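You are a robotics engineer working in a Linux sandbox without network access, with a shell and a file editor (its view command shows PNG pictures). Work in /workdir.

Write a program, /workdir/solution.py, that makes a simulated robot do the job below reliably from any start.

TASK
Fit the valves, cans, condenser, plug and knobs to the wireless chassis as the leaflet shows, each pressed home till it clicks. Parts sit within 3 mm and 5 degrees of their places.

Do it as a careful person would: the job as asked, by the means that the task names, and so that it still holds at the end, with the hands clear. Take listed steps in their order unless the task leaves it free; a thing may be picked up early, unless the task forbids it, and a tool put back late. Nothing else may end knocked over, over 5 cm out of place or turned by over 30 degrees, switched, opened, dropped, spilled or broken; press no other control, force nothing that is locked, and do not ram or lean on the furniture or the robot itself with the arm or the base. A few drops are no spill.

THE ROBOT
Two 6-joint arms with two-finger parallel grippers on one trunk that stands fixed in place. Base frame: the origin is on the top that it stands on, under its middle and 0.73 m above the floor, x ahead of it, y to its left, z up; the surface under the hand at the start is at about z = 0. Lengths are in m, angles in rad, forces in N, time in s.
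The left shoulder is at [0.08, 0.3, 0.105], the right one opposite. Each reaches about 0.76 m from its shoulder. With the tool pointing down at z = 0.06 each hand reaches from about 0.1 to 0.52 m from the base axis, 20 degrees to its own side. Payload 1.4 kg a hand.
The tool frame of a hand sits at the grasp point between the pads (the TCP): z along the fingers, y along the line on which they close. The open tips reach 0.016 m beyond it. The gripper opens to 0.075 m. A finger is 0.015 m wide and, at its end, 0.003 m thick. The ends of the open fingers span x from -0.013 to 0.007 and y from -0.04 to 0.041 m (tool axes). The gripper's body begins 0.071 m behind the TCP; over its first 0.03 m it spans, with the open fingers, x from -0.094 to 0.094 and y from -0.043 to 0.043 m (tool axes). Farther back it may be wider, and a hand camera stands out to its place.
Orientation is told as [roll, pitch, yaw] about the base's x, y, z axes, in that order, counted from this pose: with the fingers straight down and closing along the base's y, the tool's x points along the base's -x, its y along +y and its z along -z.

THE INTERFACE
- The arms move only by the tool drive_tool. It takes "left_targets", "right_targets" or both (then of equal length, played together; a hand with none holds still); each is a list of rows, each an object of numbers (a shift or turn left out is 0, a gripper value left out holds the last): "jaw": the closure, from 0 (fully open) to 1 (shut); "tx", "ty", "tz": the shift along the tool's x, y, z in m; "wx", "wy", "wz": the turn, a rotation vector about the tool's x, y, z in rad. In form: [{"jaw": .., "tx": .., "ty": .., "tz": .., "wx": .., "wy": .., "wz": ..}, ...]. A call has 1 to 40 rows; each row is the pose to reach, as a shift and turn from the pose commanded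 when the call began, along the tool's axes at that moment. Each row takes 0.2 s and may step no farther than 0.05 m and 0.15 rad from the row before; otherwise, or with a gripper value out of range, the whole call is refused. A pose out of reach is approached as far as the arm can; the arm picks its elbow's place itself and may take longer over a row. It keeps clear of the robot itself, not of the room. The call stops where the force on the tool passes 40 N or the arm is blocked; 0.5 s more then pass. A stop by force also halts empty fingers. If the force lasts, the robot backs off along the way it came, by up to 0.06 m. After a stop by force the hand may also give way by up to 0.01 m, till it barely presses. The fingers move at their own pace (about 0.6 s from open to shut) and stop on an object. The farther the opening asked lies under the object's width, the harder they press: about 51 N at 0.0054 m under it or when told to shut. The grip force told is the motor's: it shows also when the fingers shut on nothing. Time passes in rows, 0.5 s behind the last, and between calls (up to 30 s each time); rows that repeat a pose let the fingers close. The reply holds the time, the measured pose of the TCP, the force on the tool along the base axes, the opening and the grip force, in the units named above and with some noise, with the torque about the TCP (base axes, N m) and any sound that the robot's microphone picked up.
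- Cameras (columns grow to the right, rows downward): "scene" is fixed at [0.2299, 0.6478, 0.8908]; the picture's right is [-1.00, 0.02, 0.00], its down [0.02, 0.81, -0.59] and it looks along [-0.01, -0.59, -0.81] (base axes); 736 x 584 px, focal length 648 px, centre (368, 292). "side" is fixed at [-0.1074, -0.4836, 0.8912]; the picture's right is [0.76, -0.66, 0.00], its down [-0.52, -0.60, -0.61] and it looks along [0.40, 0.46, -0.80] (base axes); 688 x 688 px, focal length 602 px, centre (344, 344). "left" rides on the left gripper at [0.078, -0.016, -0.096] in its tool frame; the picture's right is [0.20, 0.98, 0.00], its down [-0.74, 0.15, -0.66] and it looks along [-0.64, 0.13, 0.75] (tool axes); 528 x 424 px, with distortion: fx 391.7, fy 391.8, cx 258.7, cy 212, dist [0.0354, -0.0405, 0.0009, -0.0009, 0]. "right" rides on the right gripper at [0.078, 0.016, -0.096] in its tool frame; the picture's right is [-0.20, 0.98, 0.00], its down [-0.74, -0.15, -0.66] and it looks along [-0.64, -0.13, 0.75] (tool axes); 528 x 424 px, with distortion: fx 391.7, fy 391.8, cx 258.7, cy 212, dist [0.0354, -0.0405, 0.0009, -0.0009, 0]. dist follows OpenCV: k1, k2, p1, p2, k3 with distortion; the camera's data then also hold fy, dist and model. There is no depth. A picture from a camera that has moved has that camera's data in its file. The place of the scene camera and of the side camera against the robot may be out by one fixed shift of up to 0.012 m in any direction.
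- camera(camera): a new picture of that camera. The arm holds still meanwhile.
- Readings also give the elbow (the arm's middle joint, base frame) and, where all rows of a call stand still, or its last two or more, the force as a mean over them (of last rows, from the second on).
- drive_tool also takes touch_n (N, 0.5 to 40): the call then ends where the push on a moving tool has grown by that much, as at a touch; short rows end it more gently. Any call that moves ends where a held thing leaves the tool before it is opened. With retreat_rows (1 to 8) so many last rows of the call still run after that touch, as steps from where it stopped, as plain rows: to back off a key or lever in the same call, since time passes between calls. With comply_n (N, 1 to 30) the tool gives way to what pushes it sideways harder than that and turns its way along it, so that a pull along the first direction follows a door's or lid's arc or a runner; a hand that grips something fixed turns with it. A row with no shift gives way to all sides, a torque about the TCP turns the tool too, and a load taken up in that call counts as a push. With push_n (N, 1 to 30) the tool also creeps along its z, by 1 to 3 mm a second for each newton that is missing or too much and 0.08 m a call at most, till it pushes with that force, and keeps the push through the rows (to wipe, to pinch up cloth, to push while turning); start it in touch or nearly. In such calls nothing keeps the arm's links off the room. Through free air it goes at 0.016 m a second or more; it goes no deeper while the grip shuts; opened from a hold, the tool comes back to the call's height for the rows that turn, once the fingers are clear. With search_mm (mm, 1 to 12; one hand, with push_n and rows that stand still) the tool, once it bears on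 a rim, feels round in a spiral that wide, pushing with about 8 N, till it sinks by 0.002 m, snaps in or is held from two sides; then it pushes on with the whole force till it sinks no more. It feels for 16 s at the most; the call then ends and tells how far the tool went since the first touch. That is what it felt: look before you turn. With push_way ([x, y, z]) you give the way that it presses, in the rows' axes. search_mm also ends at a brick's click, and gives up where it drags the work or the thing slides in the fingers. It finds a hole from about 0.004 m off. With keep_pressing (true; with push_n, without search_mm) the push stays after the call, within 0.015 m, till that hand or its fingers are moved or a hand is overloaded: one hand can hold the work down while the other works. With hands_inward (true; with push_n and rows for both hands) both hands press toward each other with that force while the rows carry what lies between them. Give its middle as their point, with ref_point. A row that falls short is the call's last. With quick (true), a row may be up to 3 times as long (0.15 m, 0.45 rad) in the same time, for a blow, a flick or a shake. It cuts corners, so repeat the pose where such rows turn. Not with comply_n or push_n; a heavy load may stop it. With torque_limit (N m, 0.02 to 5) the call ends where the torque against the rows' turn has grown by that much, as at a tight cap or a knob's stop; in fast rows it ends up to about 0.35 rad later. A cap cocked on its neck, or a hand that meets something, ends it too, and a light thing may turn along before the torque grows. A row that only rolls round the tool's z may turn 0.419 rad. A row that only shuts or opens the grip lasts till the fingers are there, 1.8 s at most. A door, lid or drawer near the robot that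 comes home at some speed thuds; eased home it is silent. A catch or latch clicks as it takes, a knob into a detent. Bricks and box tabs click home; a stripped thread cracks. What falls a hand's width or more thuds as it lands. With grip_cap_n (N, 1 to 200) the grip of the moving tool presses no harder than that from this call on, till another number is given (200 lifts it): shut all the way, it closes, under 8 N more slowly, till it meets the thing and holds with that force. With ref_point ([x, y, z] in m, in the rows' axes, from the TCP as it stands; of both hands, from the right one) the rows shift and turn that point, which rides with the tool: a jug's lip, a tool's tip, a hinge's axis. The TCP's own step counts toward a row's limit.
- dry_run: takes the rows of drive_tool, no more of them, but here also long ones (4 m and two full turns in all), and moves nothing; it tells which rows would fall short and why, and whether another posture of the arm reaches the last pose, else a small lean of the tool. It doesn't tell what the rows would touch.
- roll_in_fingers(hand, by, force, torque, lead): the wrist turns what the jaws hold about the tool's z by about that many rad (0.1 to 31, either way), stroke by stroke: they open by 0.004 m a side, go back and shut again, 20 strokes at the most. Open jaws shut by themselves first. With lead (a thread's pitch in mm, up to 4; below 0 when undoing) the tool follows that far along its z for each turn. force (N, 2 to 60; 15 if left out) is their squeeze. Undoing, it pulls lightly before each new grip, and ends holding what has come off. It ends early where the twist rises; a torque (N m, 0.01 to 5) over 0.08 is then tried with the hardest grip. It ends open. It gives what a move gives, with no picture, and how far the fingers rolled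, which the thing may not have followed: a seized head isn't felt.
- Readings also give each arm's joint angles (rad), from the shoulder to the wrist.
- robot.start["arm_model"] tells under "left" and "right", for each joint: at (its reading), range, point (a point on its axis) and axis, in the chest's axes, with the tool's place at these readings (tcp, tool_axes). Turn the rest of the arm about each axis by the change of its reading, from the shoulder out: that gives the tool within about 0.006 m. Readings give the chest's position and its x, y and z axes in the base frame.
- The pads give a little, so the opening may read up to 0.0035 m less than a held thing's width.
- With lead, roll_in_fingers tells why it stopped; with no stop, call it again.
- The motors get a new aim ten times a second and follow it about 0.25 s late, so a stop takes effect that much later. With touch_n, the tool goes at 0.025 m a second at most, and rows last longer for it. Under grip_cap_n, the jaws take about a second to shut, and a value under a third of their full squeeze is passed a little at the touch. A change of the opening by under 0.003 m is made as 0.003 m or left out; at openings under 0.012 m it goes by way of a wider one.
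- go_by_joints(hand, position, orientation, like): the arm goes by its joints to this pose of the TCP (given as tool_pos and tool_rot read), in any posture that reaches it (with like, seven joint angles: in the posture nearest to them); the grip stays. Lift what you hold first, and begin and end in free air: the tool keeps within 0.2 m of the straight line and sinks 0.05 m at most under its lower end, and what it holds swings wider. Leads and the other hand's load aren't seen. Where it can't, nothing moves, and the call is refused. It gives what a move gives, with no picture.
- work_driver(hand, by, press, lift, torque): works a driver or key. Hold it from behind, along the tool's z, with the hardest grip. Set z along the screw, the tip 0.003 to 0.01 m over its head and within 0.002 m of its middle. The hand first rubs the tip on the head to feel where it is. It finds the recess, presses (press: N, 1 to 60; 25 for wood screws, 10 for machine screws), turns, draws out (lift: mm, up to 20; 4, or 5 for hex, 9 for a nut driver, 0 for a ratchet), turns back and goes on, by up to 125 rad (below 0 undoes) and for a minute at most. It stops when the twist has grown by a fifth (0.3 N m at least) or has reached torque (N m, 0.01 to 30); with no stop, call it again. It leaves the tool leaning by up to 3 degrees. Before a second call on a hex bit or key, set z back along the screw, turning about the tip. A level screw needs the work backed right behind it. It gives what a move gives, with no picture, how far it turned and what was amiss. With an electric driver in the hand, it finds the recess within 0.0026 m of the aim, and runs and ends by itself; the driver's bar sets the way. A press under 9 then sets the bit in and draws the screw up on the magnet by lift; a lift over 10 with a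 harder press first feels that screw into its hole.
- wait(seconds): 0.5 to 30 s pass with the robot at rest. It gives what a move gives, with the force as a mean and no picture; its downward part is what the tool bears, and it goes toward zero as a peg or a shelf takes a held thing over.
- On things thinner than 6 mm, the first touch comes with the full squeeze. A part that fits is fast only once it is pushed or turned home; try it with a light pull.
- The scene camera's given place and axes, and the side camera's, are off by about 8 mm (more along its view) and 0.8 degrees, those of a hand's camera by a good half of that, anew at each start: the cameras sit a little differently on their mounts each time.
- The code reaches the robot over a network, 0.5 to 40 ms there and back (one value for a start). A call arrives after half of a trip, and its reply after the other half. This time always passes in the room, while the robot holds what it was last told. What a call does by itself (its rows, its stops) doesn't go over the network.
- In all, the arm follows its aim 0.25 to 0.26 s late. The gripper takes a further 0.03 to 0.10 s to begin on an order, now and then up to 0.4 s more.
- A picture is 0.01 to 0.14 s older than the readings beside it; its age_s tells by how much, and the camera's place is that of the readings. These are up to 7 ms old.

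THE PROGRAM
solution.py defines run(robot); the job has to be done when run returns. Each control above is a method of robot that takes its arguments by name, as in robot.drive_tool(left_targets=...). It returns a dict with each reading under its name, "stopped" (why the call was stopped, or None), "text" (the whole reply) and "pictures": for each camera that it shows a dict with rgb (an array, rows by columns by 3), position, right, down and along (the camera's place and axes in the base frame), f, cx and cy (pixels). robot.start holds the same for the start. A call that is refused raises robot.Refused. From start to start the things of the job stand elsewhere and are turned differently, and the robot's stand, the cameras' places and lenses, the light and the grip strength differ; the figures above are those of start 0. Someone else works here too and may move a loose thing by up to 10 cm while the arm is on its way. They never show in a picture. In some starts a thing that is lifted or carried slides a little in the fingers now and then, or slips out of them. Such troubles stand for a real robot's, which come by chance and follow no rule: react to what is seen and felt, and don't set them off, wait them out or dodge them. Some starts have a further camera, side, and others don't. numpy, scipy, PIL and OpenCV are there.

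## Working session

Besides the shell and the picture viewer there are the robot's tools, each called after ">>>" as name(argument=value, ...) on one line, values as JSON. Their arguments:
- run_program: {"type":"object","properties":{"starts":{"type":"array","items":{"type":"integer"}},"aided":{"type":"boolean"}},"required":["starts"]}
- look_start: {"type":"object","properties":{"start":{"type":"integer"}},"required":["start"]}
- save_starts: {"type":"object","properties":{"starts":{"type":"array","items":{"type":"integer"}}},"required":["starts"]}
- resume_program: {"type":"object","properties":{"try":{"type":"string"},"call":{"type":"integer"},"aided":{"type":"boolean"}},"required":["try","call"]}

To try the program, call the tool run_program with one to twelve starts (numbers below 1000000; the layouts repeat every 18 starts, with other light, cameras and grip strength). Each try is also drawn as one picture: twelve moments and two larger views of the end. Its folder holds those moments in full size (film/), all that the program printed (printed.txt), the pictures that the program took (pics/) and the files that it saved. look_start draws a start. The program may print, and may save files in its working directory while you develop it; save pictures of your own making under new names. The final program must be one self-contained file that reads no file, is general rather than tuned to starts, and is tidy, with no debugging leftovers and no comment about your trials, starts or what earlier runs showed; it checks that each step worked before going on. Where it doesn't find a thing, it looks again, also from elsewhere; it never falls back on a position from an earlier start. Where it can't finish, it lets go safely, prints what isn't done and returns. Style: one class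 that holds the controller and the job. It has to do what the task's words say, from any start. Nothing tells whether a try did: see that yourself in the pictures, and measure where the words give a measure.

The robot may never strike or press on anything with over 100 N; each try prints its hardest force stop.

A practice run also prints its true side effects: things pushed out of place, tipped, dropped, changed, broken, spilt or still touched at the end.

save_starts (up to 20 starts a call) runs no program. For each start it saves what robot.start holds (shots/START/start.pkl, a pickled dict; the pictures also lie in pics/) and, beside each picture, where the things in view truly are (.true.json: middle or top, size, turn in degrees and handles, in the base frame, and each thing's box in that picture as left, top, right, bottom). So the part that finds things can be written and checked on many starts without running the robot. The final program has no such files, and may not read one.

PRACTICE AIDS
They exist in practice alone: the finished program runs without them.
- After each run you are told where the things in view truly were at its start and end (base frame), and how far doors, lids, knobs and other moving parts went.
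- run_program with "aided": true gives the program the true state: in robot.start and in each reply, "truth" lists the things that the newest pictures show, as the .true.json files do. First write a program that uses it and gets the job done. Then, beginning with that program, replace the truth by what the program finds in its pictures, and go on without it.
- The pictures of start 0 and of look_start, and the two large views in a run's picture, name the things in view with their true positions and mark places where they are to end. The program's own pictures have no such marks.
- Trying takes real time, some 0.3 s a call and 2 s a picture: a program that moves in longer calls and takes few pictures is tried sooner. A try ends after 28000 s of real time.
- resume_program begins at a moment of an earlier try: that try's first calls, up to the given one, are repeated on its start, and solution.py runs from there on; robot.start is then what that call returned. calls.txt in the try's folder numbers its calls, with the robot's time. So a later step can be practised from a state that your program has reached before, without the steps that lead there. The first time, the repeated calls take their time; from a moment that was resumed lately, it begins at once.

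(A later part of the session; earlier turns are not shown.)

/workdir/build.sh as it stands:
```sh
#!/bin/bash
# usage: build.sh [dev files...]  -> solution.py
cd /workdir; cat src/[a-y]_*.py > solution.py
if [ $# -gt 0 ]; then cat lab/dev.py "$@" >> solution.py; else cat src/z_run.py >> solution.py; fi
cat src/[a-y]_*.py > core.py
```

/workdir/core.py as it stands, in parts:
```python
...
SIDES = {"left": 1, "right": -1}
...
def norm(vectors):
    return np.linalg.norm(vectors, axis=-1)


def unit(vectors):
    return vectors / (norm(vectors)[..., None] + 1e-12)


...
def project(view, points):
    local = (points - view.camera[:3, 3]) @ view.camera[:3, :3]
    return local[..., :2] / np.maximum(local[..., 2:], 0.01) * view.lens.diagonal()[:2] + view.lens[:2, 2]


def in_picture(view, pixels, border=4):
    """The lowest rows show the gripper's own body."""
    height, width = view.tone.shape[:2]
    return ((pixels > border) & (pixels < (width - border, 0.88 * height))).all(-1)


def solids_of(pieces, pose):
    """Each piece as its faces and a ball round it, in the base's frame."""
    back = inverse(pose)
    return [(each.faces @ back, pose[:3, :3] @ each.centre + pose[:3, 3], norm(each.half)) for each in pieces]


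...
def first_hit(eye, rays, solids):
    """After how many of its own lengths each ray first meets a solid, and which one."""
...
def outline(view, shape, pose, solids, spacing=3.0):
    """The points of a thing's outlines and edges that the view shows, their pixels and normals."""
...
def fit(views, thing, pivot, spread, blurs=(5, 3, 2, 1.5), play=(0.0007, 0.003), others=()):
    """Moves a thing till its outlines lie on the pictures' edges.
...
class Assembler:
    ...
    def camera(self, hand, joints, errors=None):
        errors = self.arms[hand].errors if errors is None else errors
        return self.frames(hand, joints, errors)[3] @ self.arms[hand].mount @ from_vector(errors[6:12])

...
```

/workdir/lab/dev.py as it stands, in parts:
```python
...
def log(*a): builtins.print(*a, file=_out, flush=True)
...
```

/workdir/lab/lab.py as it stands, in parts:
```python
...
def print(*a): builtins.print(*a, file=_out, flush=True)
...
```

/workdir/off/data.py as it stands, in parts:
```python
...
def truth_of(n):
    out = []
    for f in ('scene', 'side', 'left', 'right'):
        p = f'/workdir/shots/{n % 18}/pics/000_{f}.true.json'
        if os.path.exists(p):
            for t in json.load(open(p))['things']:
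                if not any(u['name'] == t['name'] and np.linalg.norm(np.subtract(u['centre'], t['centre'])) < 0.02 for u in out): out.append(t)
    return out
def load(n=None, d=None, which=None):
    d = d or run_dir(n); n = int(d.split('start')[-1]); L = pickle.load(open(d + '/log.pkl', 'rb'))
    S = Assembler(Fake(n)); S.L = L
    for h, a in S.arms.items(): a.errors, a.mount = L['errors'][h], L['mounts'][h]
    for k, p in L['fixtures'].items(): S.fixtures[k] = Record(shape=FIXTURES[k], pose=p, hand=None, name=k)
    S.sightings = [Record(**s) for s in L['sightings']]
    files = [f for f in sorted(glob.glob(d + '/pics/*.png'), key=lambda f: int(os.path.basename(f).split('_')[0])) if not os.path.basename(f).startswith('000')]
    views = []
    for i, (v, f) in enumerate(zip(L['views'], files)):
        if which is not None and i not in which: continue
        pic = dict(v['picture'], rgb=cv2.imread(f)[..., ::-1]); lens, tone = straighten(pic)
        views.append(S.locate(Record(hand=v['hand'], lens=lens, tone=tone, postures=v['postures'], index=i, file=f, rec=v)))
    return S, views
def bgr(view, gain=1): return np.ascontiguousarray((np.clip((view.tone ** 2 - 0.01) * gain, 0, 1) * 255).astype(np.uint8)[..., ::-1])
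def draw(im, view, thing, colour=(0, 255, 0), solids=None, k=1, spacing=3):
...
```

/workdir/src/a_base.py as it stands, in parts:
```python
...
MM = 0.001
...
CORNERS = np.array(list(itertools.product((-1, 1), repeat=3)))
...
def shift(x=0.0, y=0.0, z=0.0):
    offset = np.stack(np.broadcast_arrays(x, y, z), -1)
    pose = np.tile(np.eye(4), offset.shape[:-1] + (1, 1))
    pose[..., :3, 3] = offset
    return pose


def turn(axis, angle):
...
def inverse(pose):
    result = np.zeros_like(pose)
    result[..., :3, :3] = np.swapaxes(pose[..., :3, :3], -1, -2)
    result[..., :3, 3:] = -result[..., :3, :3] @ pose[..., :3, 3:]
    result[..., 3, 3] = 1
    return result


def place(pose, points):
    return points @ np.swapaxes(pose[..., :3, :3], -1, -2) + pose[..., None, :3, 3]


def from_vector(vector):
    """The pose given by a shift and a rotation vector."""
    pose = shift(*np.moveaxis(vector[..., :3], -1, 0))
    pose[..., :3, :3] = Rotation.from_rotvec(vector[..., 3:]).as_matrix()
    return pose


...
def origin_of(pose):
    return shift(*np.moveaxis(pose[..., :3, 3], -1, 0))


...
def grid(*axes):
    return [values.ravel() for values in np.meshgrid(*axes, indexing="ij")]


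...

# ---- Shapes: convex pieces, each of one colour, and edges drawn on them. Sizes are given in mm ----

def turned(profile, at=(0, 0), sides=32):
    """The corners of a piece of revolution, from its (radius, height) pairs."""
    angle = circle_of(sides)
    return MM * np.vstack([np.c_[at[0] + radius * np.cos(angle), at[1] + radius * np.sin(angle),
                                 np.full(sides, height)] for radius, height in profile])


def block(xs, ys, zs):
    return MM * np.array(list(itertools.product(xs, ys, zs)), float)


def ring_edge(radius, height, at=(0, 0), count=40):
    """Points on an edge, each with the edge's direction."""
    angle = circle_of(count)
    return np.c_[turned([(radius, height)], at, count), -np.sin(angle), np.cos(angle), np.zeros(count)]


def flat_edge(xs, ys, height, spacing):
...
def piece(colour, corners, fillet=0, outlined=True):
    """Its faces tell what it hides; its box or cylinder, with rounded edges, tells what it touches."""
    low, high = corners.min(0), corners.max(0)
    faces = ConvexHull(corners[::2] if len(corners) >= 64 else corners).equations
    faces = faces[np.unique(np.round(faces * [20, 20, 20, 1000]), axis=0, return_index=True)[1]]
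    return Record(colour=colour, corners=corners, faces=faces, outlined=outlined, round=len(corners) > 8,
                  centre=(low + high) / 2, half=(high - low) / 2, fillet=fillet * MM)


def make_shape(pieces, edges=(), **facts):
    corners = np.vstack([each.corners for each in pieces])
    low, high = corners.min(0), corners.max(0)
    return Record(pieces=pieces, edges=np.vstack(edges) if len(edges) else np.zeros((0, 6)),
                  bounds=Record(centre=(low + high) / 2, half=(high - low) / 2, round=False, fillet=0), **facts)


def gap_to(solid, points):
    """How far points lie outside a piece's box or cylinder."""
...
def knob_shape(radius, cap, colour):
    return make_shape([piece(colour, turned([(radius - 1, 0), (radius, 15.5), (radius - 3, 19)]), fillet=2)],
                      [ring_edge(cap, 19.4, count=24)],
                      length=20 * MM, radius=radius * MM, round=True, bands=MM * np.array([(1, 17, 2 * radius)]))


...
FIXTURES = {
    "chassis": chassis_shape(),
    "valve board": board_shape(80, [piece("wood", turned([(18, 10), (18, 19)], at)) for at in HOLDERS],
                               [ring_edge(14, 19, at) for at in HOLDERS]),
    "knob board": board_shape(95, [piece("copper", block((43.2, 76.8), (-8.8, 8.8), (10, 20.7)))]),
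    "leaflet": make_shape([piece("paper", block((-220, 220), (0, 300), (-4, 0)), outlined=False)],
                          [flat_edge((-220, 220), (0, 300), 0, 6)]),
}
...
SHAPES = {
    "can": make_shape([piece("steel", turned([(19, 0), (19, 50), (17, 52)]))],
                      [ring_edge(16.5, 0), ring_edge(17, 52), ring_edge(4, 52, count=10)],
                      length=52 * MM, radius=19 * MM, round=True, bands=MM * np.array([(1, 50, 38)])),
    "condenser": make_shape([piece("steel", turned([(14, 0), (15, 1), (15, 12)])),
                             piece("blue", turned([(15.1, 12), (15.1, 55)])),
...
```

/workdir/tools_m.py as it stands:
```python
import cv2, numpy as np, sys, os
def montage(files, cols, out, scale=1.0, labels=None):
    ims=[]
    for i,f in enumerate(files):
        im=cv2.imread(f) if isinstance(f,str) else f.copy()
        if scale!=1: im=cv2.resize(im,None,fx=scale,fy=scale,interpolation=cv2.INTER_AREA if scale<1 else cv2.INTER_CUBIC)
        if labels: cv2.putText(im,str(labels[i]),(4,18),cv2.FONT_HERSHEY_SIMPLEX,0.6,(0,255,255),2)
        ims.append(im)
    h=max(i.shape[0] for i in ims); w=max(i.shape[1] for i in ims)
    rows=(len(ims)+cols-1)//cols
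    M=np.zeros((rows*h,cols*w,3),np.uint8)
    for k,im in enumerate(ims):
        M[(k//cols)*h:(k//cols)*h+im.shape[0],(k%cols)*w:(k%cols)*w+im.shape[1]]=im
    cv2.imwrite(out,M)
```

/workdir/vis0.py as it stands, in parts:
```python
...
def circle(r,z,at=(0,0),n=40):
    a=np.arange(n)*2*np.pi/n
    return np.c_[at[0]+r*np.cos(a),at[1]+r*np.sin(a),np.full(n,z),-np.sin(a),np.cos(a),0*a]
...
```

```bash
cd /workdir; python3 - <<'E'
s=open('src/a_base.py').read()
s=s.replace('''make_shape([piece("paper", block((-220, 220), (0, 300), (-4, 0)), outlined=False)],
                          [flat_edge((-220, 220), (0, 300), 0, 6)]),''','''make_shape([piece("paper", block((-211, 211), (0, 303), (-4, 0)), outlined=False)],
                          [flat_edge((-211, 211), (3, 303), 0, 6)]),''')
open('src/a_base.py','w').write(s)
E
./build.sh lab/s1.py; cat > off/gt.py <<'E'
from data import *
NAME={'screening can':'can','blue condenser':'condenser','black voltage plug':'plug'}
def sees(v,p): return in_picture(v,project(v,p[None]),-20)[0] and 0.05<(p-v.camera[:3,3])@v.camera[:3,2]<0.45
for n in map(int,sys.argv[1:]):
    S,V=load(n); T=truth_of(n); ch=S.fixtures['chassis']
    t=[t for t in T if 'chassis' in t['name']][0]; M=ch.pose@inverse(shift(*t['centre'][:2])@turn('z',np.radians(t['yaw'])))
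    G=dict(M=M,fixtures={'chassis':ch.pose},parts=[]); fx=[ch]
    for t in T:
        if t['name'] in ('valve board','knob board'):
            b=Record(shape=FIXTURES[t['name']],pose=M@shift(*t['centre'][:2])@turn('z',np.radians(t['yaw'])))
            f=fit(V,b,b.pose,[.01,.01,.003,.01,.01,.05],blurs=(8,5,3,2,1.5),others=[ch]); b.pose=f.pose; fx.append(b); G['fixtures'][t['name']]=f.pose
            print(n,t['name'],round(f.match,2),(f.move*1000).round(1))
    parts=[]
    for t in T:
        name=NAME.get(t['name'],t['name'])
        if name not in SHAPES: continue
        sh=SHAPES[name]; c=place(M,np.array([t['centre']]))[0]; vs=[v for v in V if sees(v,c)]; best=None
        for k in range(4 if t['tilt']>2 else 1):
            for spin in ((0,) if sh.round else (0,1)):
                mid=M@shift(*t['centre'])@turn('z',np.radians(t['yaw']+90*k))@turn('y',np.radians(t['tilt']))@turn('z',spin*np.pi/2)
                p=Record(shape=sh,pose=mid@shift(z=-sh.length/2))
                f=fit(vs,p,mid,[.004]*3+[.1,.1,1e-4 if sh.round else .1],blurs=(5,3,2,1.2),others=fx)
                if best is None or f.match>best.match: best=f; best.k=k
        parts.append(Record(name=name,shape=sh,pose=best.pose,vs=vs,t=t,k=best.k,c=c))
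    for p in parts:
        f=fit(p.vs,p,p.pose@shift(z=p.shape.length/2),[.004]*3+[.1,.1,1e-4 if p.shape.round else .1],blurs=(2,1.2),others=fx+[q for q in parts if q is not p]); p.pose=f.pose
        print(n,'  ',p.name,len(p.vs),f.count,round(f.match,2),'k',p.k,'off',(((p.pose@shift(z=p.shape.length/2))[:3,3]-p.c)*1000).round(1),'tilt',p.t['tilt'],round(np.degrees(np.arccos(p.pose[2,2]))),flush=True)
        G['parts'].append((p.name,p.pose,f.match))
    pickle.dump(G,open(f'/workdir/tmp/gt{n}.pkl','wb'))
E
cd off; export OMP_NUM_THREADS=1 OPENBLAS_NUM_THREADS=1; time (python3 gt.py 0 1 2 3 4 5 6 7 8 > ../tmp/gtA.txt & python3 gt.py 9 10 11 12 13 14 15 16 17 > ../tmp/gtB.txt; wait); grep "^3 " ../tmp/gtA.txt; python3 - <<'E'
import re,numpy as np,collections
L=open('/workdir/tmp/gtA.txt').read().split('\n')+open('/workdir/tmp/gtB.txt').read().split('\n')
D=collections.defaultdict(list)
for l in L:
    m=re.match(r'(\d+)\s+(.*?) (\d+) (\d+) ([\d.]+) k (\d) off \[(.*)\] tilt (\d+) (\d+)',l)
    if m:
        off=np.array(m[7].split(),float); D[m[2]].append([float(m[5]),*off,abs(int(m[8])-int(m[9])),int(m[3])])
        if np.abs(off).max()>4 or abs(int(m[8])-int(m[9]))>6 or float(m[5])<.6: print(l)
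for k,v in D.items(): v=np.array(v); print(k,len(v),v.mean(0).round(2),v.std(0).round(2),v[:,0].min(),v[:,-1].min())
E
```

```text
3 valve board 0.88 [-0.8  1.7 -0.3  2.8  4.2 -5.8]
3 knob board 0.89 [  1.6  -0.8  -0.9  -0.5 -11.   -7.2]
3    red valve 4 309 0.98 k 1 off [2.6 3.1 1. ] tilt 90 91
3    gold valve 15 690 0.96 k 0 off [1.4 0.2 0.2] tilt 0 0
3    grey valve 12 473 0.92 k 0 off [1.6 0.5 0.9] tilt 0 0
3    slim glass valve 18 1130 0.96 k 3 off [-0.2  0.4 -1. ] tilt 90 91
3    fat glass valve 14 700 0.93 k 0 off [1.3 0.7 0.5] tilt 0 1
3    can 15 1381 0.93 k 3 off [ 0.  -2.5 -0.9] tilt 90 90
3    can 9 766 0.64 k 0 off [ 1.1 -4.1 -2. ] tilt 90 82
3    condenser 5 419 0.93 k 0 off [ 1.  -3.2  1.7] tilt 101 102
3    brown knob 9 340 0.95 k 0 off [-1.  -0.2  0.5] tilt 0 2
3    cream knob 14 822 0.92 k 0 off [-0.8 -0.8  0.7] tilt 0 2
3    brown knob 7 297 0.96 k 0 off [-1.2 -1.2 -0.3] tilt 0 4
3    plug 11 496 0.95 k 3 off [-0.3 -1.9 -1.3] tilt 104 105
0    can 3 156 0.92 k 1 off [ 1.7 -1.8  5. ] tilt 90 90
1    plug 6 327 0.92 k 3 off [-4.1 -1.7  3.2] tilt 104 108
3    can 9 766 0.64 k 0 off [ 1.1 -4.1 -2. ] tilt 90 82
4    can 7 441 0.68 k 1 off [ 5.3  0.3 -9.1] tilt 107 103
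7    condenser 6 607 0.52 k 0 off [  2.9   4.2 -12.9] tilt 79 77
7    plug 6 187 0.92 k 3 off [-2.1 -1.1 -0.1] tilt 90 99
8    red valve 4 145 0.98 k 1 off [ 3.8  0.5 -4.7] tilt 90 90
8    gold valve 16 1082 0.53 k 3 off [ 0.1  2.8 -0.6] tilt 90 80
10    condenser 9 879 0.89 k 3 off [4.6 0.1 0.3] tilt 90 92
10    plug 9 409 0.91 k 3 off [ 5.3 -0.1 -0.1] tilt 90 93
13    can 8 651 0.75 k 0 off [ 0.7 -0.7 -0.6] tilt 90 80
13    condenser 8 700 0.64 k 1 off [-0.4  5.  -3.6] tilt 78 72
16    condenser 5 230 0.93 k 1 off [ 1.2 -4.2  1.3] tilt 90 91
17    grey valve 7 419 0.65 k 1 off [ 4.5  2.1 -0.7] tilt 104 105
red valve 18 [0.96 0.79 0.98 0.28 0.11 8.83] [0.03 1.67 1.07 1.5  0.31 3.64] 0.89 4.0
gold valve 18 [ 0.91  0.14  0.67 -0.04  1.06 12.56] [0.11 1.24 1.   0.9  2.37 3.27] 0.53 7.0
grey valve 18 [ 0.92  0.44  0.69  0.04  0.72 10.33] [0.08 1.46 0.89 0.67 0.65 2.87] 0.65 7.0
slim glass valve 18 [ 0.93 -0.22  0.66 -0.58  0.83 12.33] [0.07 1.12 0.81 1.08 0.83 3.77] 0.65 6.0
fat glass valve 18 [ 0.94  0.18  0.42  0.38  0.44 12.61] [0.02 1.   0.69 0.72 0.5  4.06] 0.89 4.0
can 36 [ 0.89  0.17 -0.91 -0.32  0.86 10.86] [0.07 1.64 1.17 1.94 2.12 4.03] 0.64 3.0
condenser 18 [ 0.84  0.44 -0.97 -0.66  1.5   7.17] [0.11 1.71 2.28 3.24 1.57 2.06] 0.52 4.0
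brown knob 36 [ 0.95 -0.49 -0.78  0.5   2.19  8.5 ] [0.02 1.59 0.87 0.99 1.02 2.37] 0.87 4.0
cream knob 18 [ 0.92 -0.41 -0.5   0.64  1.72 12.06] [0.02 1.41 0.73 0.75 0.87 2.57] 0.89 9.0
plug 18 [ 0.92 -0.06 -1.34 -0.99  3.06  8.78] [0.02 1.99 0.67 1.35 2.22 3.08] 0.85 6.0
real	0m46.719s
user	1m31.158s
sys	0m0.693s
```

```bash
cd /workdir/off; sed -i "s/for k in range(4 if t\['tilt'\]>2 else 1)/for k in np.arange(0,4,1\/3 if sh.round else 1) if t['tilt']>2 else [0]/" gt.py; export OMP_NUM_THREADS=1 OPENBLAS_NUM_THREADS=1; (python3 gt.py 0 1 2 3 4 5 6 7 8 > ../tmp/gtA.txt & python3 gt.py 9 10 11 12 13 14 15 16 17 > ../tmp/gtB.txt; wait); cat ../tmp/gtA.txt ../tmp/gtB.txt | awk '{for(i=1;i<=NF;i++) if($i=="k" && $(i-1)<0.82) print}'
cat >> data.py <<'E'
def ground(n, S):
    G = pickle.load(open(f'/workdir/tmp/gt{n}.pkl', 'rb'))
    for k, p in G['fixtures'].items(): S.fixtures[k] = Record(shape=FIXTURES[k], pose=p, hand=None, name=k)
    return [Record(name=k, shape=SHAPES[k], pose=p, hand=None, match=m) for k, p, m in G['parts']]
def crop(v, centre, half=0.06, size=220, things=(), solids=None):
    px = project(v, centre[None])[0]; r = half * v.lens[0, 0] / norm(centre - v.camera[:3, 3]); k = size / 2 / r
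    M = np.array([[k, 0, size / 2 - k * px[0]], [0, k, size / 2 - k * px[1]]]); im = cv2.warpAffine(bgr(v), M, (size, size), flags=cv2.INTER_CUBIC)
    for t, colour in zip(things, [(0, 255, 0), (0, 0, 255), (255, 255, 0)] * 9):
        for x, y in outline(v, t.shape, t.pose, v.robot if solids is None else solids, 3)[1] * k + M[:, 2]: cv2.circle(im, (int(x * 16), int(y * 16)), 8, colour, -1, cv2.LINE_AA, 4)
    return im
E
cat > f3.py <<'E'
from data import *
ims={k:[] for k in SHAPES}
for n in (2,4,7,13,8,10):
    S,V=load(n); P=ground(n,S)
    for p in {p.name:p for p in P}.values():
        c=(p.pose@shift(z=p.shape.length/2))[:3,3]
        v=max(V,key=lambda v:len(outline(v,p.shape,p.pose,v.robot)[0]))
        ims[p.name].append(crop(v,c,0.6*p.shape.length+0.008,165,[p]))
montage([ims[k][i] for i in range(6) for k in SHAPES],10,'/workdir/tmp/m.png')
E
python3 f3.py
```

```text
12    condenser 13 1215 0.78 k 3.0 off [-0.9 -1.8 -0.4] tilt 90 91
```

View /workdir/tmp/m.png

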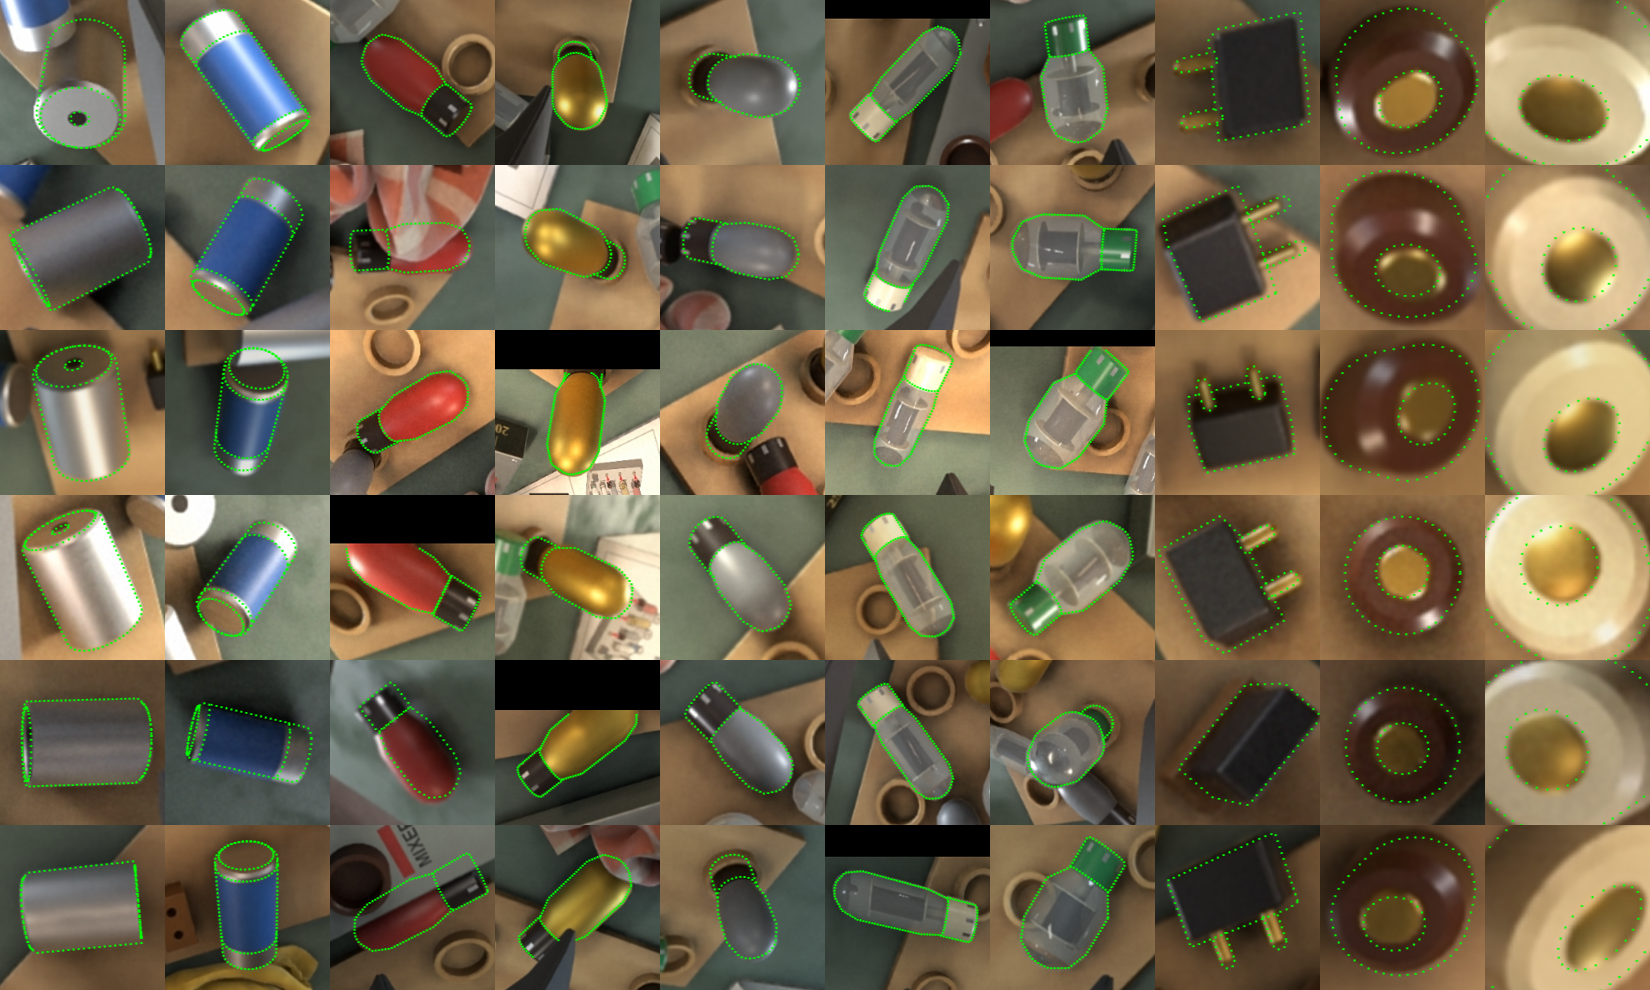

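```bash
cd /workdir/off; cat > col.py <<'E'
from data import *
out=[]
for n in range(18):
    S,V=load(n); P=ground(n,S); things=[*S.fixtures.values(),*P]
    sol=[];lab=[]
    for t in things:
        sol+=solids_of(t.shape.pieces,t.pose); lab+=[(t.name,e.colour) for e in t.shape.pieces]
    M=pickle.load(open(f'/workdir/tmp/gt{n}.pkl','rb'))['M']; ymid=(S.fixtures['knob board'].pose[1,3]+0.275)
    for v in V:
        u,w=np.meshgrid(np.arange(2,528,3),np.arange(2,372,3)); px=np.stack([u,w],-1).reshape(-1,2)
        rays=np.c_[(px-v.lens[:2,2])/v.lens.diagonal()[:2],np.ones(len(px))]@v.camera[:3,:3].T; eye=v.camera[:3,3]
        reach,which=first_hit(eye,rays,sol+v.robot); which[which>=len(sol)]=-2
        g=eye+rays*(-eye[2]/np.minimum(rays[:,2],-1e-6))[:,None]
        table=(which==-1)&(g[:,0]>0.13)&(g[:,0]<0.42)&(np.abs(g[:,1]-ymid)<0.33)
        which[table]=-3; W=which.reshape(u.shape).astype(np.float32); k=np.ones((3,3),np.uint8)
        inner=(cv2.erode(W,k)==cv2.dilate(W,k)).ravel(); tone=cv2.GaussianBlur(v.tone,(0,0),1)[px[:,1],px[:,0]]
        for j in np.unique(which[inner]):
            if j in(-1,): continue
            name=('robot','robot') if j==-2 else ('table','table') if j==-3 else lab[j]
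            s=tone[inner&(which==j)]; out.append((n,v.hand,v.index,name,len(s),s[np.random.permutation(len(s))[:150]]))
pickle.dump(out,open('/workdir/tmp/col.pkl','wb'))
E
python3 col.py; cat > col2.py <<'E'
from data import *
import collections
out=pickle.load(open('/workdir/tmp/col.pkl','rb'))
F=lambda t: np.stack([np.log(t[...,0]/t[...,1]),np.log(t[...,2]/t[...,1]),np.log(t.mean(-1))],-1)
for n in range(0,18,3):
  for h in SIDES:
    r=[]
    for c in ('table','wood','deck'):
        m=np.array([np.median(F(s),0) for a,b,i,name,k,s in out if a==n and b==h and name[1]==c and k>300]); r.append(f'{c} {m.mean(0).round(2)} {m.std(0).round(2)}')
    print(n,h[0],' | '.join(r))
E
python3 col2.py
```

```text
0 l table [-0.01 -0.1  -0.52] [0.   0.   0.08] | wood [ 0.15 -0.21 -0.39] [0.01 0.01 0.08] | deck [ 0.05 -0.07 -0.4 ] [0.01 0.   0.08]
0 r table [-0.01 -0.11 -0.53] [0.   0.   0.06] | wood [ 0.14 -0.22 -0.34] [0.01 0.01 0.06] | deck [ 0.05 -0.08 -0.38] [0.01 0.01 0.08]
3 l table [-0.01 -0.1  -0.45] [0.   0.   0.08] | wood [ 0.15 -0.21 -0.31] [0.01 0.01 0.05] | deck [ 0.04 -0.06 -0.3 ] [0.01 0.01 0.09]
3 r table [-0.   -0.1  -0.49] [0.01 0.   0.06] | wood [ 0.16 -0.21 -0.36] [0.   0.01 0.03] | deck [ 0.05 -0.07 -0.38] [0.01 0.02 0.13]
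6 l table [-0.02 -0.12 -0.49] [0.   0.   0.09] | wood [ 0.15 -0.22 -0.46] [0.01 0.01 0.07] | deck [ 0.04 -0.08 -0.42] [0.01 0.01 0.1 ]
6 r table [-0.03 -0.1  -0.51] [0.   0.   0.11] | wood [ 0.14 -0.21 -0.4 ] [0.01 0.01 0.03] | deck [ 0.02 -0.07 -0.46] [0.01 0.02 0.16]
9 l table [-0.01 -0.1  -0.54] [0.   0.   0.08] | wood [ 0.16 -0.21 -0.47] [0.01 0.01 0.1 ] | deck [ 0.04 -0.06 -0.37] [0.  0.  0.1]
9 r table [-0.03 -0.08 -0.54] [0.   0.   0.08] | wood [ 0.13 -0.2  -0.38] [0.01 0.01 0.04] | deck [ 0.02 -0.06 -0.44] [0.01 0.02 0.16]
12 l table [-0.04 -0.08 -0.66] [0.01 0.   0.05] | wood [ 0.13 -0.19 -0.5 ] [0.01 0.01 0.05] | deck [ 0.01 -0.05 -0.5 ] [0.01 0.01 0.1 ]
12 r table [-0.04 -0.07 -0.49] [0.01 0.01 0.05] | wood [ 0.12 -0.18 -0.28] [0.01 0.01 0.06] | deck [ 0.01 -0.05 -0.26] [0.01 0.01 0.04]
15 l table [-0.02 -0.11 -0.46] [0.01 0.01 0.11] | wood [ 0.14 -0.22 -0.38] [0.01 0.   0.04] | deck [ 0.02 -0.06 -0.38] [0.01 0.01 0.08]
15 r table [-0.04 -0.1  -0.42] [0.   0.01 0.12] | wood [ 0.12 -0.21 -0.29] [0.   0.01 0.03] | deck [ 0.01 -0.07 -0.31] [0.01 0.01 0.12]
```

```bash
cd /workdir/off; cat > col3.py <<'E'
from data import *
import collections
out=pickle.load(open('/workdir/tmp/col.pkl','rb'))
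F=lambda t: np.stack([np.log(t[...,0]/t[...,1]),np.log(t[...,2]/t[...,1]),np.log(t.mean(-1))],-1)
wb={}
for n in range(18):
  for h in SIDES:
    wb[n,h]=np.median(np.vstack([F(s) for a,b,i,name,k,s in out if a==n and b==h and name[1]=='table' and k>300]),0)-[-0.02,-0.095,0]; wb[n,h][2]=0
print(np.std(list(wb.values()),0), np.abs(list(wb.values())).max(0))
D=collections.defaultdict(list)
for a,b,i,name,k,s in out: D[name].append(F(s)-wb[a,b])
ims=[];lab=[]
for name,v in sorted(D.items(),key=lambda kv:kv[0][::-1]):
    v=np.vstack(v); q=np.percentile(v,[16,50,84],axis=0)
    print(name,len(v),q[1].round(2),((q[2]-q[0])/2).round(3))
    def H(x,y,rx,ry):
        h=np.histogram2d(-y,x,bins=(80,80),range=(ry,rx))[0]; im=cv2.applyColorMap((255*np.sqrt(h/h.max())).astype(np.uint8),cv2.COLORMAP_INFERNO); im[::20]|=40; im[:,::20]|=40; return im
    ims.append(cv2.resize(np.hstack([H(v[:,0],v[:,1],(-.4,.4),(-.3,.5)),H(v[:,2],v[:,0]-v[:,1],(-1.6,0),(-.6,.2))]),None,fx=1.7,fy=1.7)); lab.append(name[0][:9]+' '+name[1])
montage(ims,6,'/workdir/tmp/m.png',1,lab)
E
python3 col3.py
```

```text
[0.0185 0.0164 0.    ] [0.05   0.0362 0.    ]
('chassis', 'black') 43897 [ 0.06 -0.06 -0.8 ] [0.015 0.029 0.252]
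('gold valve', 'black') 4349 [ 0.1  -0.08 -0.91] [0.053 0.07  0.222]
('grey valve', 'black') 3540 [ 0.09 -0.07 -0.89] [0.05  0.058 0.226]
('plug', 'black') 7785 [ 0.05 -0.04 -0.86] [0.032 0.039 0.182]
('red valve', 'black') 5631 [ 0.1  -0.08 -0.9 ] [0.041 0.048 0.245]
('condenser', 'blue') 10321 [-0.17  0.21 -0.56] [0.058 0.035 0.148]
('brown knob', 'brown') 16902 [ 0.22 -0.21 -0.71] [0.071 0.113 0.238]
('chassis', 'brown') 174745 [ 0.23 -0.15 -0.96] [0.083 0.073 0.282]
('chassis', 'copper') 63518 [ 0.23 -0.26 -0.64] [0.028 0.062 0.181]
('knob board', 'copper') 6729 [ 0.21 -0.25 -0.63] [0.025 0.059 0.159]
('cream knob', 'cream') 21210 [ 0.07 -0.15 -0.23] [0.03  0.072 0.174]
('slim glass valve', 'cream') 8252 [ 0.06 -0.11 -0.17] [0.017 0.02  0.113]
('chassis', 'deck') 79359 [ 0.04 -0.06 -0.41] [0.014 0.022 0.204]
('fat glass valve', 'glass') 27516 [ 0.04 -0.05 -0.43] [0.016 0.02  0.114]
('slim glass valve', 'glass') 23163 [ 0.03 -0.05 -0.43] [0.016 0.019 0.104]
('chassis', 'gold') 2262 [ 0.14 -0.4  -0.64] [0.016 0.042 0.204]
('gold valve', 'gold') 26586 [ 0.15 -0.5  -0.55] [0.032 0.067 0.173]
('fat glass valve', 'green') 7033 [-0.3  -0.25 -0.62] [0.112 0.053 0.176]
('grey valve', 'grey') 17081 [ 0.03 -0.02 -0.49] [0.016 0.016 0.137]
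('red valve', 'red') 17324 [ 0.52 -0.09 -0.6 ] [0.07  0.031 0.163]
('robot', 'robot') 102000 [ 0.04 -0.04 -0.76] [0.024 0.032 0.224]
('can', 'steel') 51357 [ 0.04 -0.04 -0.39] [0.041 0.051 0.224]
('chassis', 'steel') 37282 [ 0.04 -0.05 -0.54] [0.012 0.015 0.207]
('condenser', 'steel') 5250 [ 0.04 -0.04 -0.37] [0.046 0.055 0.213]
('table', 'table') 89864 [-0.02 -0.1  -0.55] [0.008 0.007 0.139]
('knob board', 'wood') 51480 [ 0.14 -0.2  -0.39] [0.015 0.015 0.122]
('valve board', 'wood') 110342 [ 0.15 -0.21 -0.49] [0.017 0.024 0.18 ]
```

View /workdir/tmp/m.png

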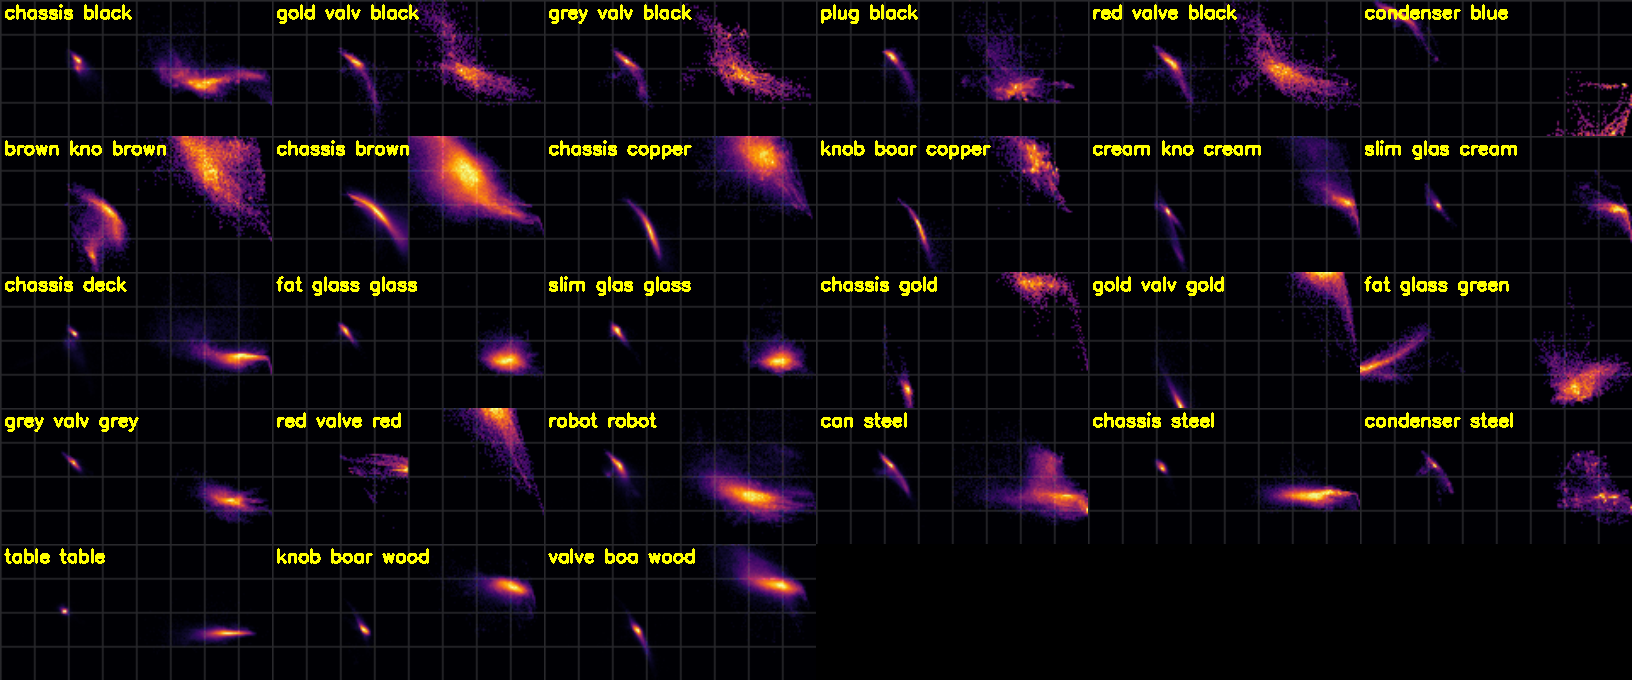

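```bash
cd /workdir/off; cat > col4.py <<'E'
from data import *
import collections
out=pickle.load(open('/workdir/tmp/col.pkl','rb'))
F=lambda t: np.stack([np.log(t[...,0]/t[...,1]),np.log(t[...,2]/t[...,1]),np.log(t.mean(-1))],-1)
wb={}
for n in range(18):
  for h in SIDES:
    wb[n,h]=np.median(np.vstack([F(s) for a,b,i,name,k,s in out if a==n and b==h and name[1]=='table' and k>300]),0)-[-0.055,-0.05,0]; wb[n,h][2]=0
print(np.mean(list(wb.values()),0))
D=collections.defaultdict(list)
for a,b,i,name,k,s in out:
    f=F(s)-wb[a,b]
    if name[0]=='brown knob': f=f[f[:,1]>-1.1*f[:,0]]
    if name[0]=='cream knob': f=f[f[:,1]>-0.16]
    if name[0]=='chassis' and name[1] in('black','steel','gold'): continue
    D[name[1]+(' k' if 'knob' in name[0] and name[1]=='brown' else '')].append(f)
for name,v in D.items():
    v=np.vstack(v); m=np.median(v,0); u=unit(m[:2]) if norm(m[:2])>.04 else unit(np.array([1,-1.3])); w=np.c_[v[:,:2]@u,v[:,:2]@[u[1],-u[0]],v[:,2]]
    q=np.percentile(w,[10,50,90],axis=0); print(name,m.round(3),((q[2]-q[0])/2.56).round(3))
S,V=load(3,which=[9,27,8])
for v,(x,y) in zip(V,((350,150),(150,60),(250,200))): print(np.median(F(v.tone[y-30:y+30,x-30:x+30]).reshape(-1,3),0)-wb[3,v.hand])
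E
python3 col4.py
```

```text
[ 0.0311 -0.0452  0.    ]
table [-0.055 -0.05  -0.547] [0.007 0.009 0.143]
robot [ 0.007  0.004 -0.758] [0.039 0.013 0.23 ]
deck [ 0.001 -0.018 -0.413] [0.024 0.022 0.221]
copper [ 0.19  -0.214 -0.642] [0.068 0.022 0.187]
brown [ 0.19  -0.108 -0.964] [0.114 0.029 0.294]
wood [ 0.114 -0.163 -0.452] [0.028 0.01  0.174]
black [ 0.046 -0.018 -0.888] [0.069 0.045 0.224]
gold [ 0.113 -0.451 -0.549] [0.079 0.02  0.174]
steel [ 0.005  0.003 -0.385] [0.069 0.012 0.228]
glass [-0.001 -0.003 -0.43 ] [0.025 0.009 0.11 ]
cream [ 0.031 -0.09  -0.181] [0.036 0.014 0.119]
blue [-0.202  0.253 -0.557] [0.067 0.025 0.158]
green [-0.335 -0.203 -0.616] [0.119 0.029 0.183]
grey [-0.001  0.023 -0.492] [0.023 0.007 0.137]
red [ 0.487 -0.042 -0.6  ] [0.078 0.031 0.17 ]
brown k [ 0.209 -0.117 -0.763] [0.08  0.042 0.193]
[ 0.0095 -0.0157 -0.0844]
[-0.015  -0.0108 -0.4562]
[ 0.0148 -0.0152 -0.1545]
```

```bash
cd /workdir; python3 - <<'E'
s=open('src/a_base.py').read()
s=s.replace('''# ---- Shapes: convex pieces, each of one colour, and edges drawn on them. Sizes are given in mm ----
''','''# ---- Shapes: convex pieces, each of one colour, and edges drawn on them. Sizes are given in mm ----

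# Logarithms of a tone's red and blue against its green and of its lightness, then how far its
# strength, hue and lightness stray.
COLOURS = {
    "table": (-0.055, -0.05, -0.55, 0.012, 0.012, 0.2), "wood": (0.116, -0.168, -0.47, 0.032, 0.013, 0.2),
    "deck": (0, -0.015, -0.45, 0.025, 0.013, 0.28), "paper": (0.01, -0.015, -0.2, 0.025, 0.013, 0.2),
    "steel": (0.01, -0.01, -0.4, 0.05, 0.014, 0.28), "glass": (0, -0.003, -0.43, 0.027, 0.013, 0.15),
    "grey": (0, 0.023, -0.5, 0.022, 0.013, 0.17), "black": (0.04, -0.015, -0.92, 0.05, 0.028, 0.2),
    "cream": (0.031, -0.09, -0.2, 0.032, 0.015, 0.16), "gold": (0.113, -0.45, -0.55, 0.085, 0.028, 0.2),
    "copper": (0.19, -0.214, -0.64, 0.065, 0.022, 0.19), "brown": (0.2, -0.11, -0.88, 0.085, 0.03, 0.25),
    "red": (0.47, -0.042, -0.6, 0.09, 0.035, 0.2), "green": (-0.33, -0.2, -0.62, 0.11, 0.035, 0.2),
    "blue": (-0.2, 0.25, -0.56, 0.08, 0.03, 0.2), "other": (0.1, -0.1, -0.6, 0.25, 0.2, 0.4),
}

''')
s=s.replace('''return Record(colour=colour, corners=corners, faces=faces, outlined=outlined, round=len(corners) > 8,
                  centre=(low + high) / 2, half=(high - low) / 2, fillet=fillet * MM)''','''return Record(colour=list(COLOURS).index(colour), corners=corners, faces=faces, outlined=outlined,
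                  round=len(corners) > 8, centre=(low + high) / 2, half=(high - low) / 2, fillet=fillet * MM)''')
s=s.replace('''    return make_shape([piece(colour, turned([(radius - 1, 0), (radius, 15.5), (radius - 3, 19)]), fillet=2)],
                      [ring_edge(cap, 19.4, count=24)],
''','''    return make_shape([piece(colour, turned([(radius - 1, 0), (radius, 15.5), (radius - 3, 19)]), fillet=2),
                       piece("gold", turned([(cap, 17), (cap, 19.7)]), outlined=False)], [ring_edge(cap, 19.4, count=24)],
''')
open('src/a_base.py','w').write(s)
E
cat > src/b_wfind.py <<'E'


# ---- Colours, and a grid of cells over the table that gathers what the views show ----

COARSE = 3
CELL, CELLS, FIRST_CELL = 0.006, (100, 220, 17), np.array([0.075, -0.64, 0.002])


def shade_of(tone):
    return np.log(np.stack([tone[..., 0] / tone[..., 1], tone[..., 2] / tone[..., 1], tone.mean(-1)], -1))


def colour_odds(shades):
    """The log likelihood of each colour."""
    table = np.float32(list(COLOURS.values()))
    cos, sin = unit(table[:, :2] + np.float32([0.03, -0.04])).T
    red, blue, light = (shades[..., k, None] - table[:, k] for k in range(3))
    stray = ((red * cos + blue * sin) / table[:, 3]) ** 2 + ((blue * cos - red * sin) / table[:, 4]) ** 2
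    return -5 * np.log1p((stray + (light / table[:, 5]) ** 2) / 7) - np.log(table[:, 3:].prod(1))


def cast_odds(shades):
    """Colour casts that a camera may have, and how well each explains these shades."""
    casts = np.stack(grid(*[np.arange(-0.08, 0.081, 0.005)] * 2, [0]), -1) + (0.03, -0.045, 0)
    return casts, colour_odds(np.float32(shades - casts[:, None])).max(-1).sum(-1)


def coarse_rays(view):
    rows, columns = grid(*[COARSE * np.arange(size) + (COARSE - 1) / 2 for size in view.shades.shape[:2]])
    pixels = np.c_[columns, rows]
    return pixels, np.c_[(pixels - view.lens[:2, 2]) / view.lens.diagonal()[:2], np.ones(len(rows))] @ view.camera[:3, :3].T


def likeness_of(view):
    """How like each colour each coarse pixel is, from 0 to 1."""
    odds = colour_odds(np.float32(view.shades.reshape(-1, 3) - view.cast))
    return np.exp(0.5 * (odds - odds.max(1, keepdims=True)))


def cast_rays(view, things, rays):
    """How deep each ray runs, the colour that it should end on (the robot's is -1), and which thing has it."""
    solids = [solid for thing in things for solid in solids_of(thing.shape.pieces, thing.pose)]
    owners = [(each.colour, index) for index, thing in enumerate(things) for each in thing.shape.pieces]
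    depth, which = first_hit(view.camera[:3, 3], rays, solids + view.robot)
    return depth, *np.array(owners + [(-1, -1)] * len(view.robot) + [(0, -1)])[which].T


def gather(views, things):
    """For each cell, how much more it looks like each colour than like what is known to lie behind it."""
    centres = np.float32(FIRST_CELL + CELL * np.stack(grid(*map(np.arange, CELLS)), -1))
    sums = np.zeros((len(centres), len(COLOURS) + 2), np.float32)
    for view in views:
        pixels, rays = coarse_rays(view)
        depth, behind, _ = cast_rays(view, things, rays)
        hidden = cv2.dilate(np.uint8(behind < 0).reshape(view.shades.shape[:2]), np.ones((5, 5))).ravel()
        depth[(hidden > 0) | ~in_picture(view, pixels, 0)] = 0
        likeness = likeness_of(view)
        known = likeness[np.arange(len(behind)), behind, None]
        evidence = np.float32(np.c_[np.maximum(likeness - known, 0), known, np.ones(len(known))])
        local = (centres - np.float32(view.camera[:3, 3])) @ np.float32(view.camera[:3, :3])
        near = np.flatnonzero((local[:, 2] > 0.05) & (local[:, 2] < 0.5) & (np.abs(local[:, 0]) < 0.75 * local[:, 2]))
        local = local[near]
        column, row = np.floor((local[:, :2] / local[:, 2:] * view.lens.diagonal()[:2] + view.lens[:2, 2]) / COARSE).T
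        height, width = view.shades.shape[:2]
        pixel = np.clip(row * width + column, 0, len(depth) - 1).astype(int)
        seen = (column >= 0) & (column < width) & (row >= 0) & (row < height) & (local[:, 2] < depth[pixel])
        sums[near[seen]] += evidence[pixel[seen]] * np.minimum(0.3 / local[seen, 2:], 1) ** 2
    return Record(colours=(sums[:, :-2] / (sums[:, -1:] + 0.3)).reshape(*CELLS, -1),
                  known=sums[:, -2].reshape(CELLS), seen=sums[:, -1].reshape(CELLS))


def probes_of(shape, random):
    """Points just under a shape's skin, which should show its colours, and points round it, which should not."""
    points = shape.bounds.centre + (shape.bounds.half + 0.016) * random.uniform(-1, 1, (40000, 3))
    gaps = np.array([gap_to(each, points) for each in shape.pieces])
    colours, gaps = np.array([each.colour for each in shape.pieces])[gaps.argmin(0)], gaps.min(0)
    probes = []
    for zone, worth in (((gaps < 0) & (gaps > -0.007), 1.0), ((gaps > 0.009) & (gaps < 0.016), -0.7)):
        odds = zone / np.sqrt(np.bincount(colours, zone)[colours] + 1)
        count = int(70 + 900 * shape.bounds.half.max())
        chosen = random.choice(len(points), count, p=odds / odds.sum())
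        probes.append((points[chosen], colours[chosen], np.full(count, worth / count)))
    return [np.concatenate(column) for column in zip(*probes)]


def search(cells, shape, poses, spread, random, count=6):
    """The best distinct poses that these grow into, by the cells' colours, straying along the base's axes."""
    points, colours, worths = probes_of(shape, random)
    padded, middle = np.pad(cells.colours, ((1, 1),) * 3 + ((0, 0),)), shift(*shape.bounds.centre)
    marks = shape.bounds.centre + shape.bounds.half * (np.array([(0, 0, -1), (0, 0, 1)]) if shape.round else CORNERS)

    def rate(trials):
        index = np.clip(np.int32((place(np.float32(trials), np.float32(points)) - FIRST_CELL) / CELL + 1.5), 0, np.add(CELLS, 1))
        return padded[index[..., 0], index[..., 1], index[..., 2], colours] @ worths

    def distinct(trials, ratings, most):
        order = np.argsort(-ratings)[:3000]
        spots, kept, free = place(trials[order], marks), [], np.ones(len(order), bool)
        while free.any() and len(kept) < most:
            kept.append(free.argmax())
            free &= norm(spots - spots[kept[-1]]).max(1) > max(0.022, 0.4 * shape.bounds.half.max())
        return trials[order[kept]], ratings[order[kept]]

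    poses, ratings = distinct(poses, np.concatenate([rate(some) for some in np.array_split(poses, 10)]), 8 * count)
    for scale in (1, 1, 0.7, 0.7, 0.5, 0.3):
        steps = from_vector(random.normal(0, scale, (40 * len(poses), 6)) * spread).reshape(40, -1, 4, 4)
        steps[0] = np.eye(4)
        trials = origin_of(poses @ middle) @ steps @ inverse(origin_of(poses @ middle)) @ poses
        ratings = rate(trials)
        poses, ratings = trials[ratings.argmax(0), np.arange(len(poses))], ratings.max(0)
    return distinct(poses, ratings, count)


def colour_match(views, thing, others):
    """How like their colours a thing's pieces look, where the views show them."""
    total = np.zeros((2, len(COLOURS)))
    for view in views:
        pixels, rays = coarse_rays(view)
        corners = project(view, place(thing.pose, thing.shape.bounds.centre + thing.shape.bounds.half * CORNERS))
        near = np.flatnonzero(((pixels > corners.min(0)) & (pixels < corners.max(0))).all(1) & in_picture(view, pixels))
        _, colour, owner = cast_rays(view, [thing, *others], rays[near])
        odds = colour_odds(np.float32(view.shades.reshape(-1, 3)[near[owner == 0]] - view.cast))
        colour = colour[owner == 0]
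        likeness = np.exp(0.5 * (odds[np.arange(len(colour)), colour] - odds.max(1)))
        total += [np.bincount(colour, weights, len(COLOURS)) for weights in (likeness, None)]
    return (total[0] / np.sqrt(total[1] + 1)).sum() / (np.sqrt(total[1]).sum() + 1e-9)
E
python3 - <<'E'
s=open('/workdir/src/a_base.py').read()
s=s.replace('''    return Record(pieces=pieces, edges=np.vstack(edges) if len(edges) else np.zeros((0, 6)),
                  bounds''','''    facts.setdefault("round", False)
    return Record(pieces=pieces, edges=np.vstack(edges) if len(edges) else np.zeros((0, 6)),
                  bounds''')
open('/workdir/src/a_base.py','w').write(s)
s=open('/workdir/off/data.py').read()
s=s.replace("    return S, views\n","""    tally = {}
    for v in views:
        h, w = v.tone.shape[:2]; v.shades = shade_of(cv2.resize(v.tone[:h // 3 * 3, :w // 3 * 3], (w // 3, h // 3), interpolation=cv2.INTER_AREA))
        if tally.get(v.hand, (0, 0))[1] < 4:
            casts, odds = cast_odds(v.shades[2:70:9, 4::9].reshape(-1, 3)); t = tally.get(v.hand, (0, 0)); tally[v.hand] = t[0] + odds, t[1] + 1
        v.cast = casts[tally[v.hand][0].argmax()]
    return S, views
""")
open('/workdir/off/data.py','w').write(s)
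E
./build.sh lab/s1.py; cd off; cat > d1.py <<'E'
from data import *
import time
n=int(sys.argv[1]); t0=time.time(); S,V=load(n); P=ground(n,S); print(time.time()-t0,[V[i].cast for i in (0,5,19,25)])
t0=time.time(); C=gather(V,[S.fixtures['chassis']]); print(time.time()-t0)
C2=gather(V,list(S.fixtures.values()))
names=list(COLOURS); ims=[]
for i,k in enumerate(names):
    c=(C.colours[:,:,1,i] if k in('wood','paper') else C2.colours[:,:,2:9,i].max(2)); ims.append(cv2.applyColorMap(np.uint8(255*c[::-1,::-1]),cv2.COLORMAP_INFERNO))
ims[0]=cv2.applyColorMap(np.uint8(np.clip(20*C2.seen[::-1,::-1,3],0,255)),cv2.COLORMAP_INFERNO)
montage(ims,4,'/workdir/tmp/m.png',1.8,names)
E
python3 d1.py 4
```

```text
0.9995326995849609 [array([ 0.005, -0.015,  0.   ]), array([ 0.005, -0.015,  0.   ]), array([ 0.025, -0.035,  0.   ]), array([ 0.025, -0.035,  0.   ])]
1.1452836990356445
```

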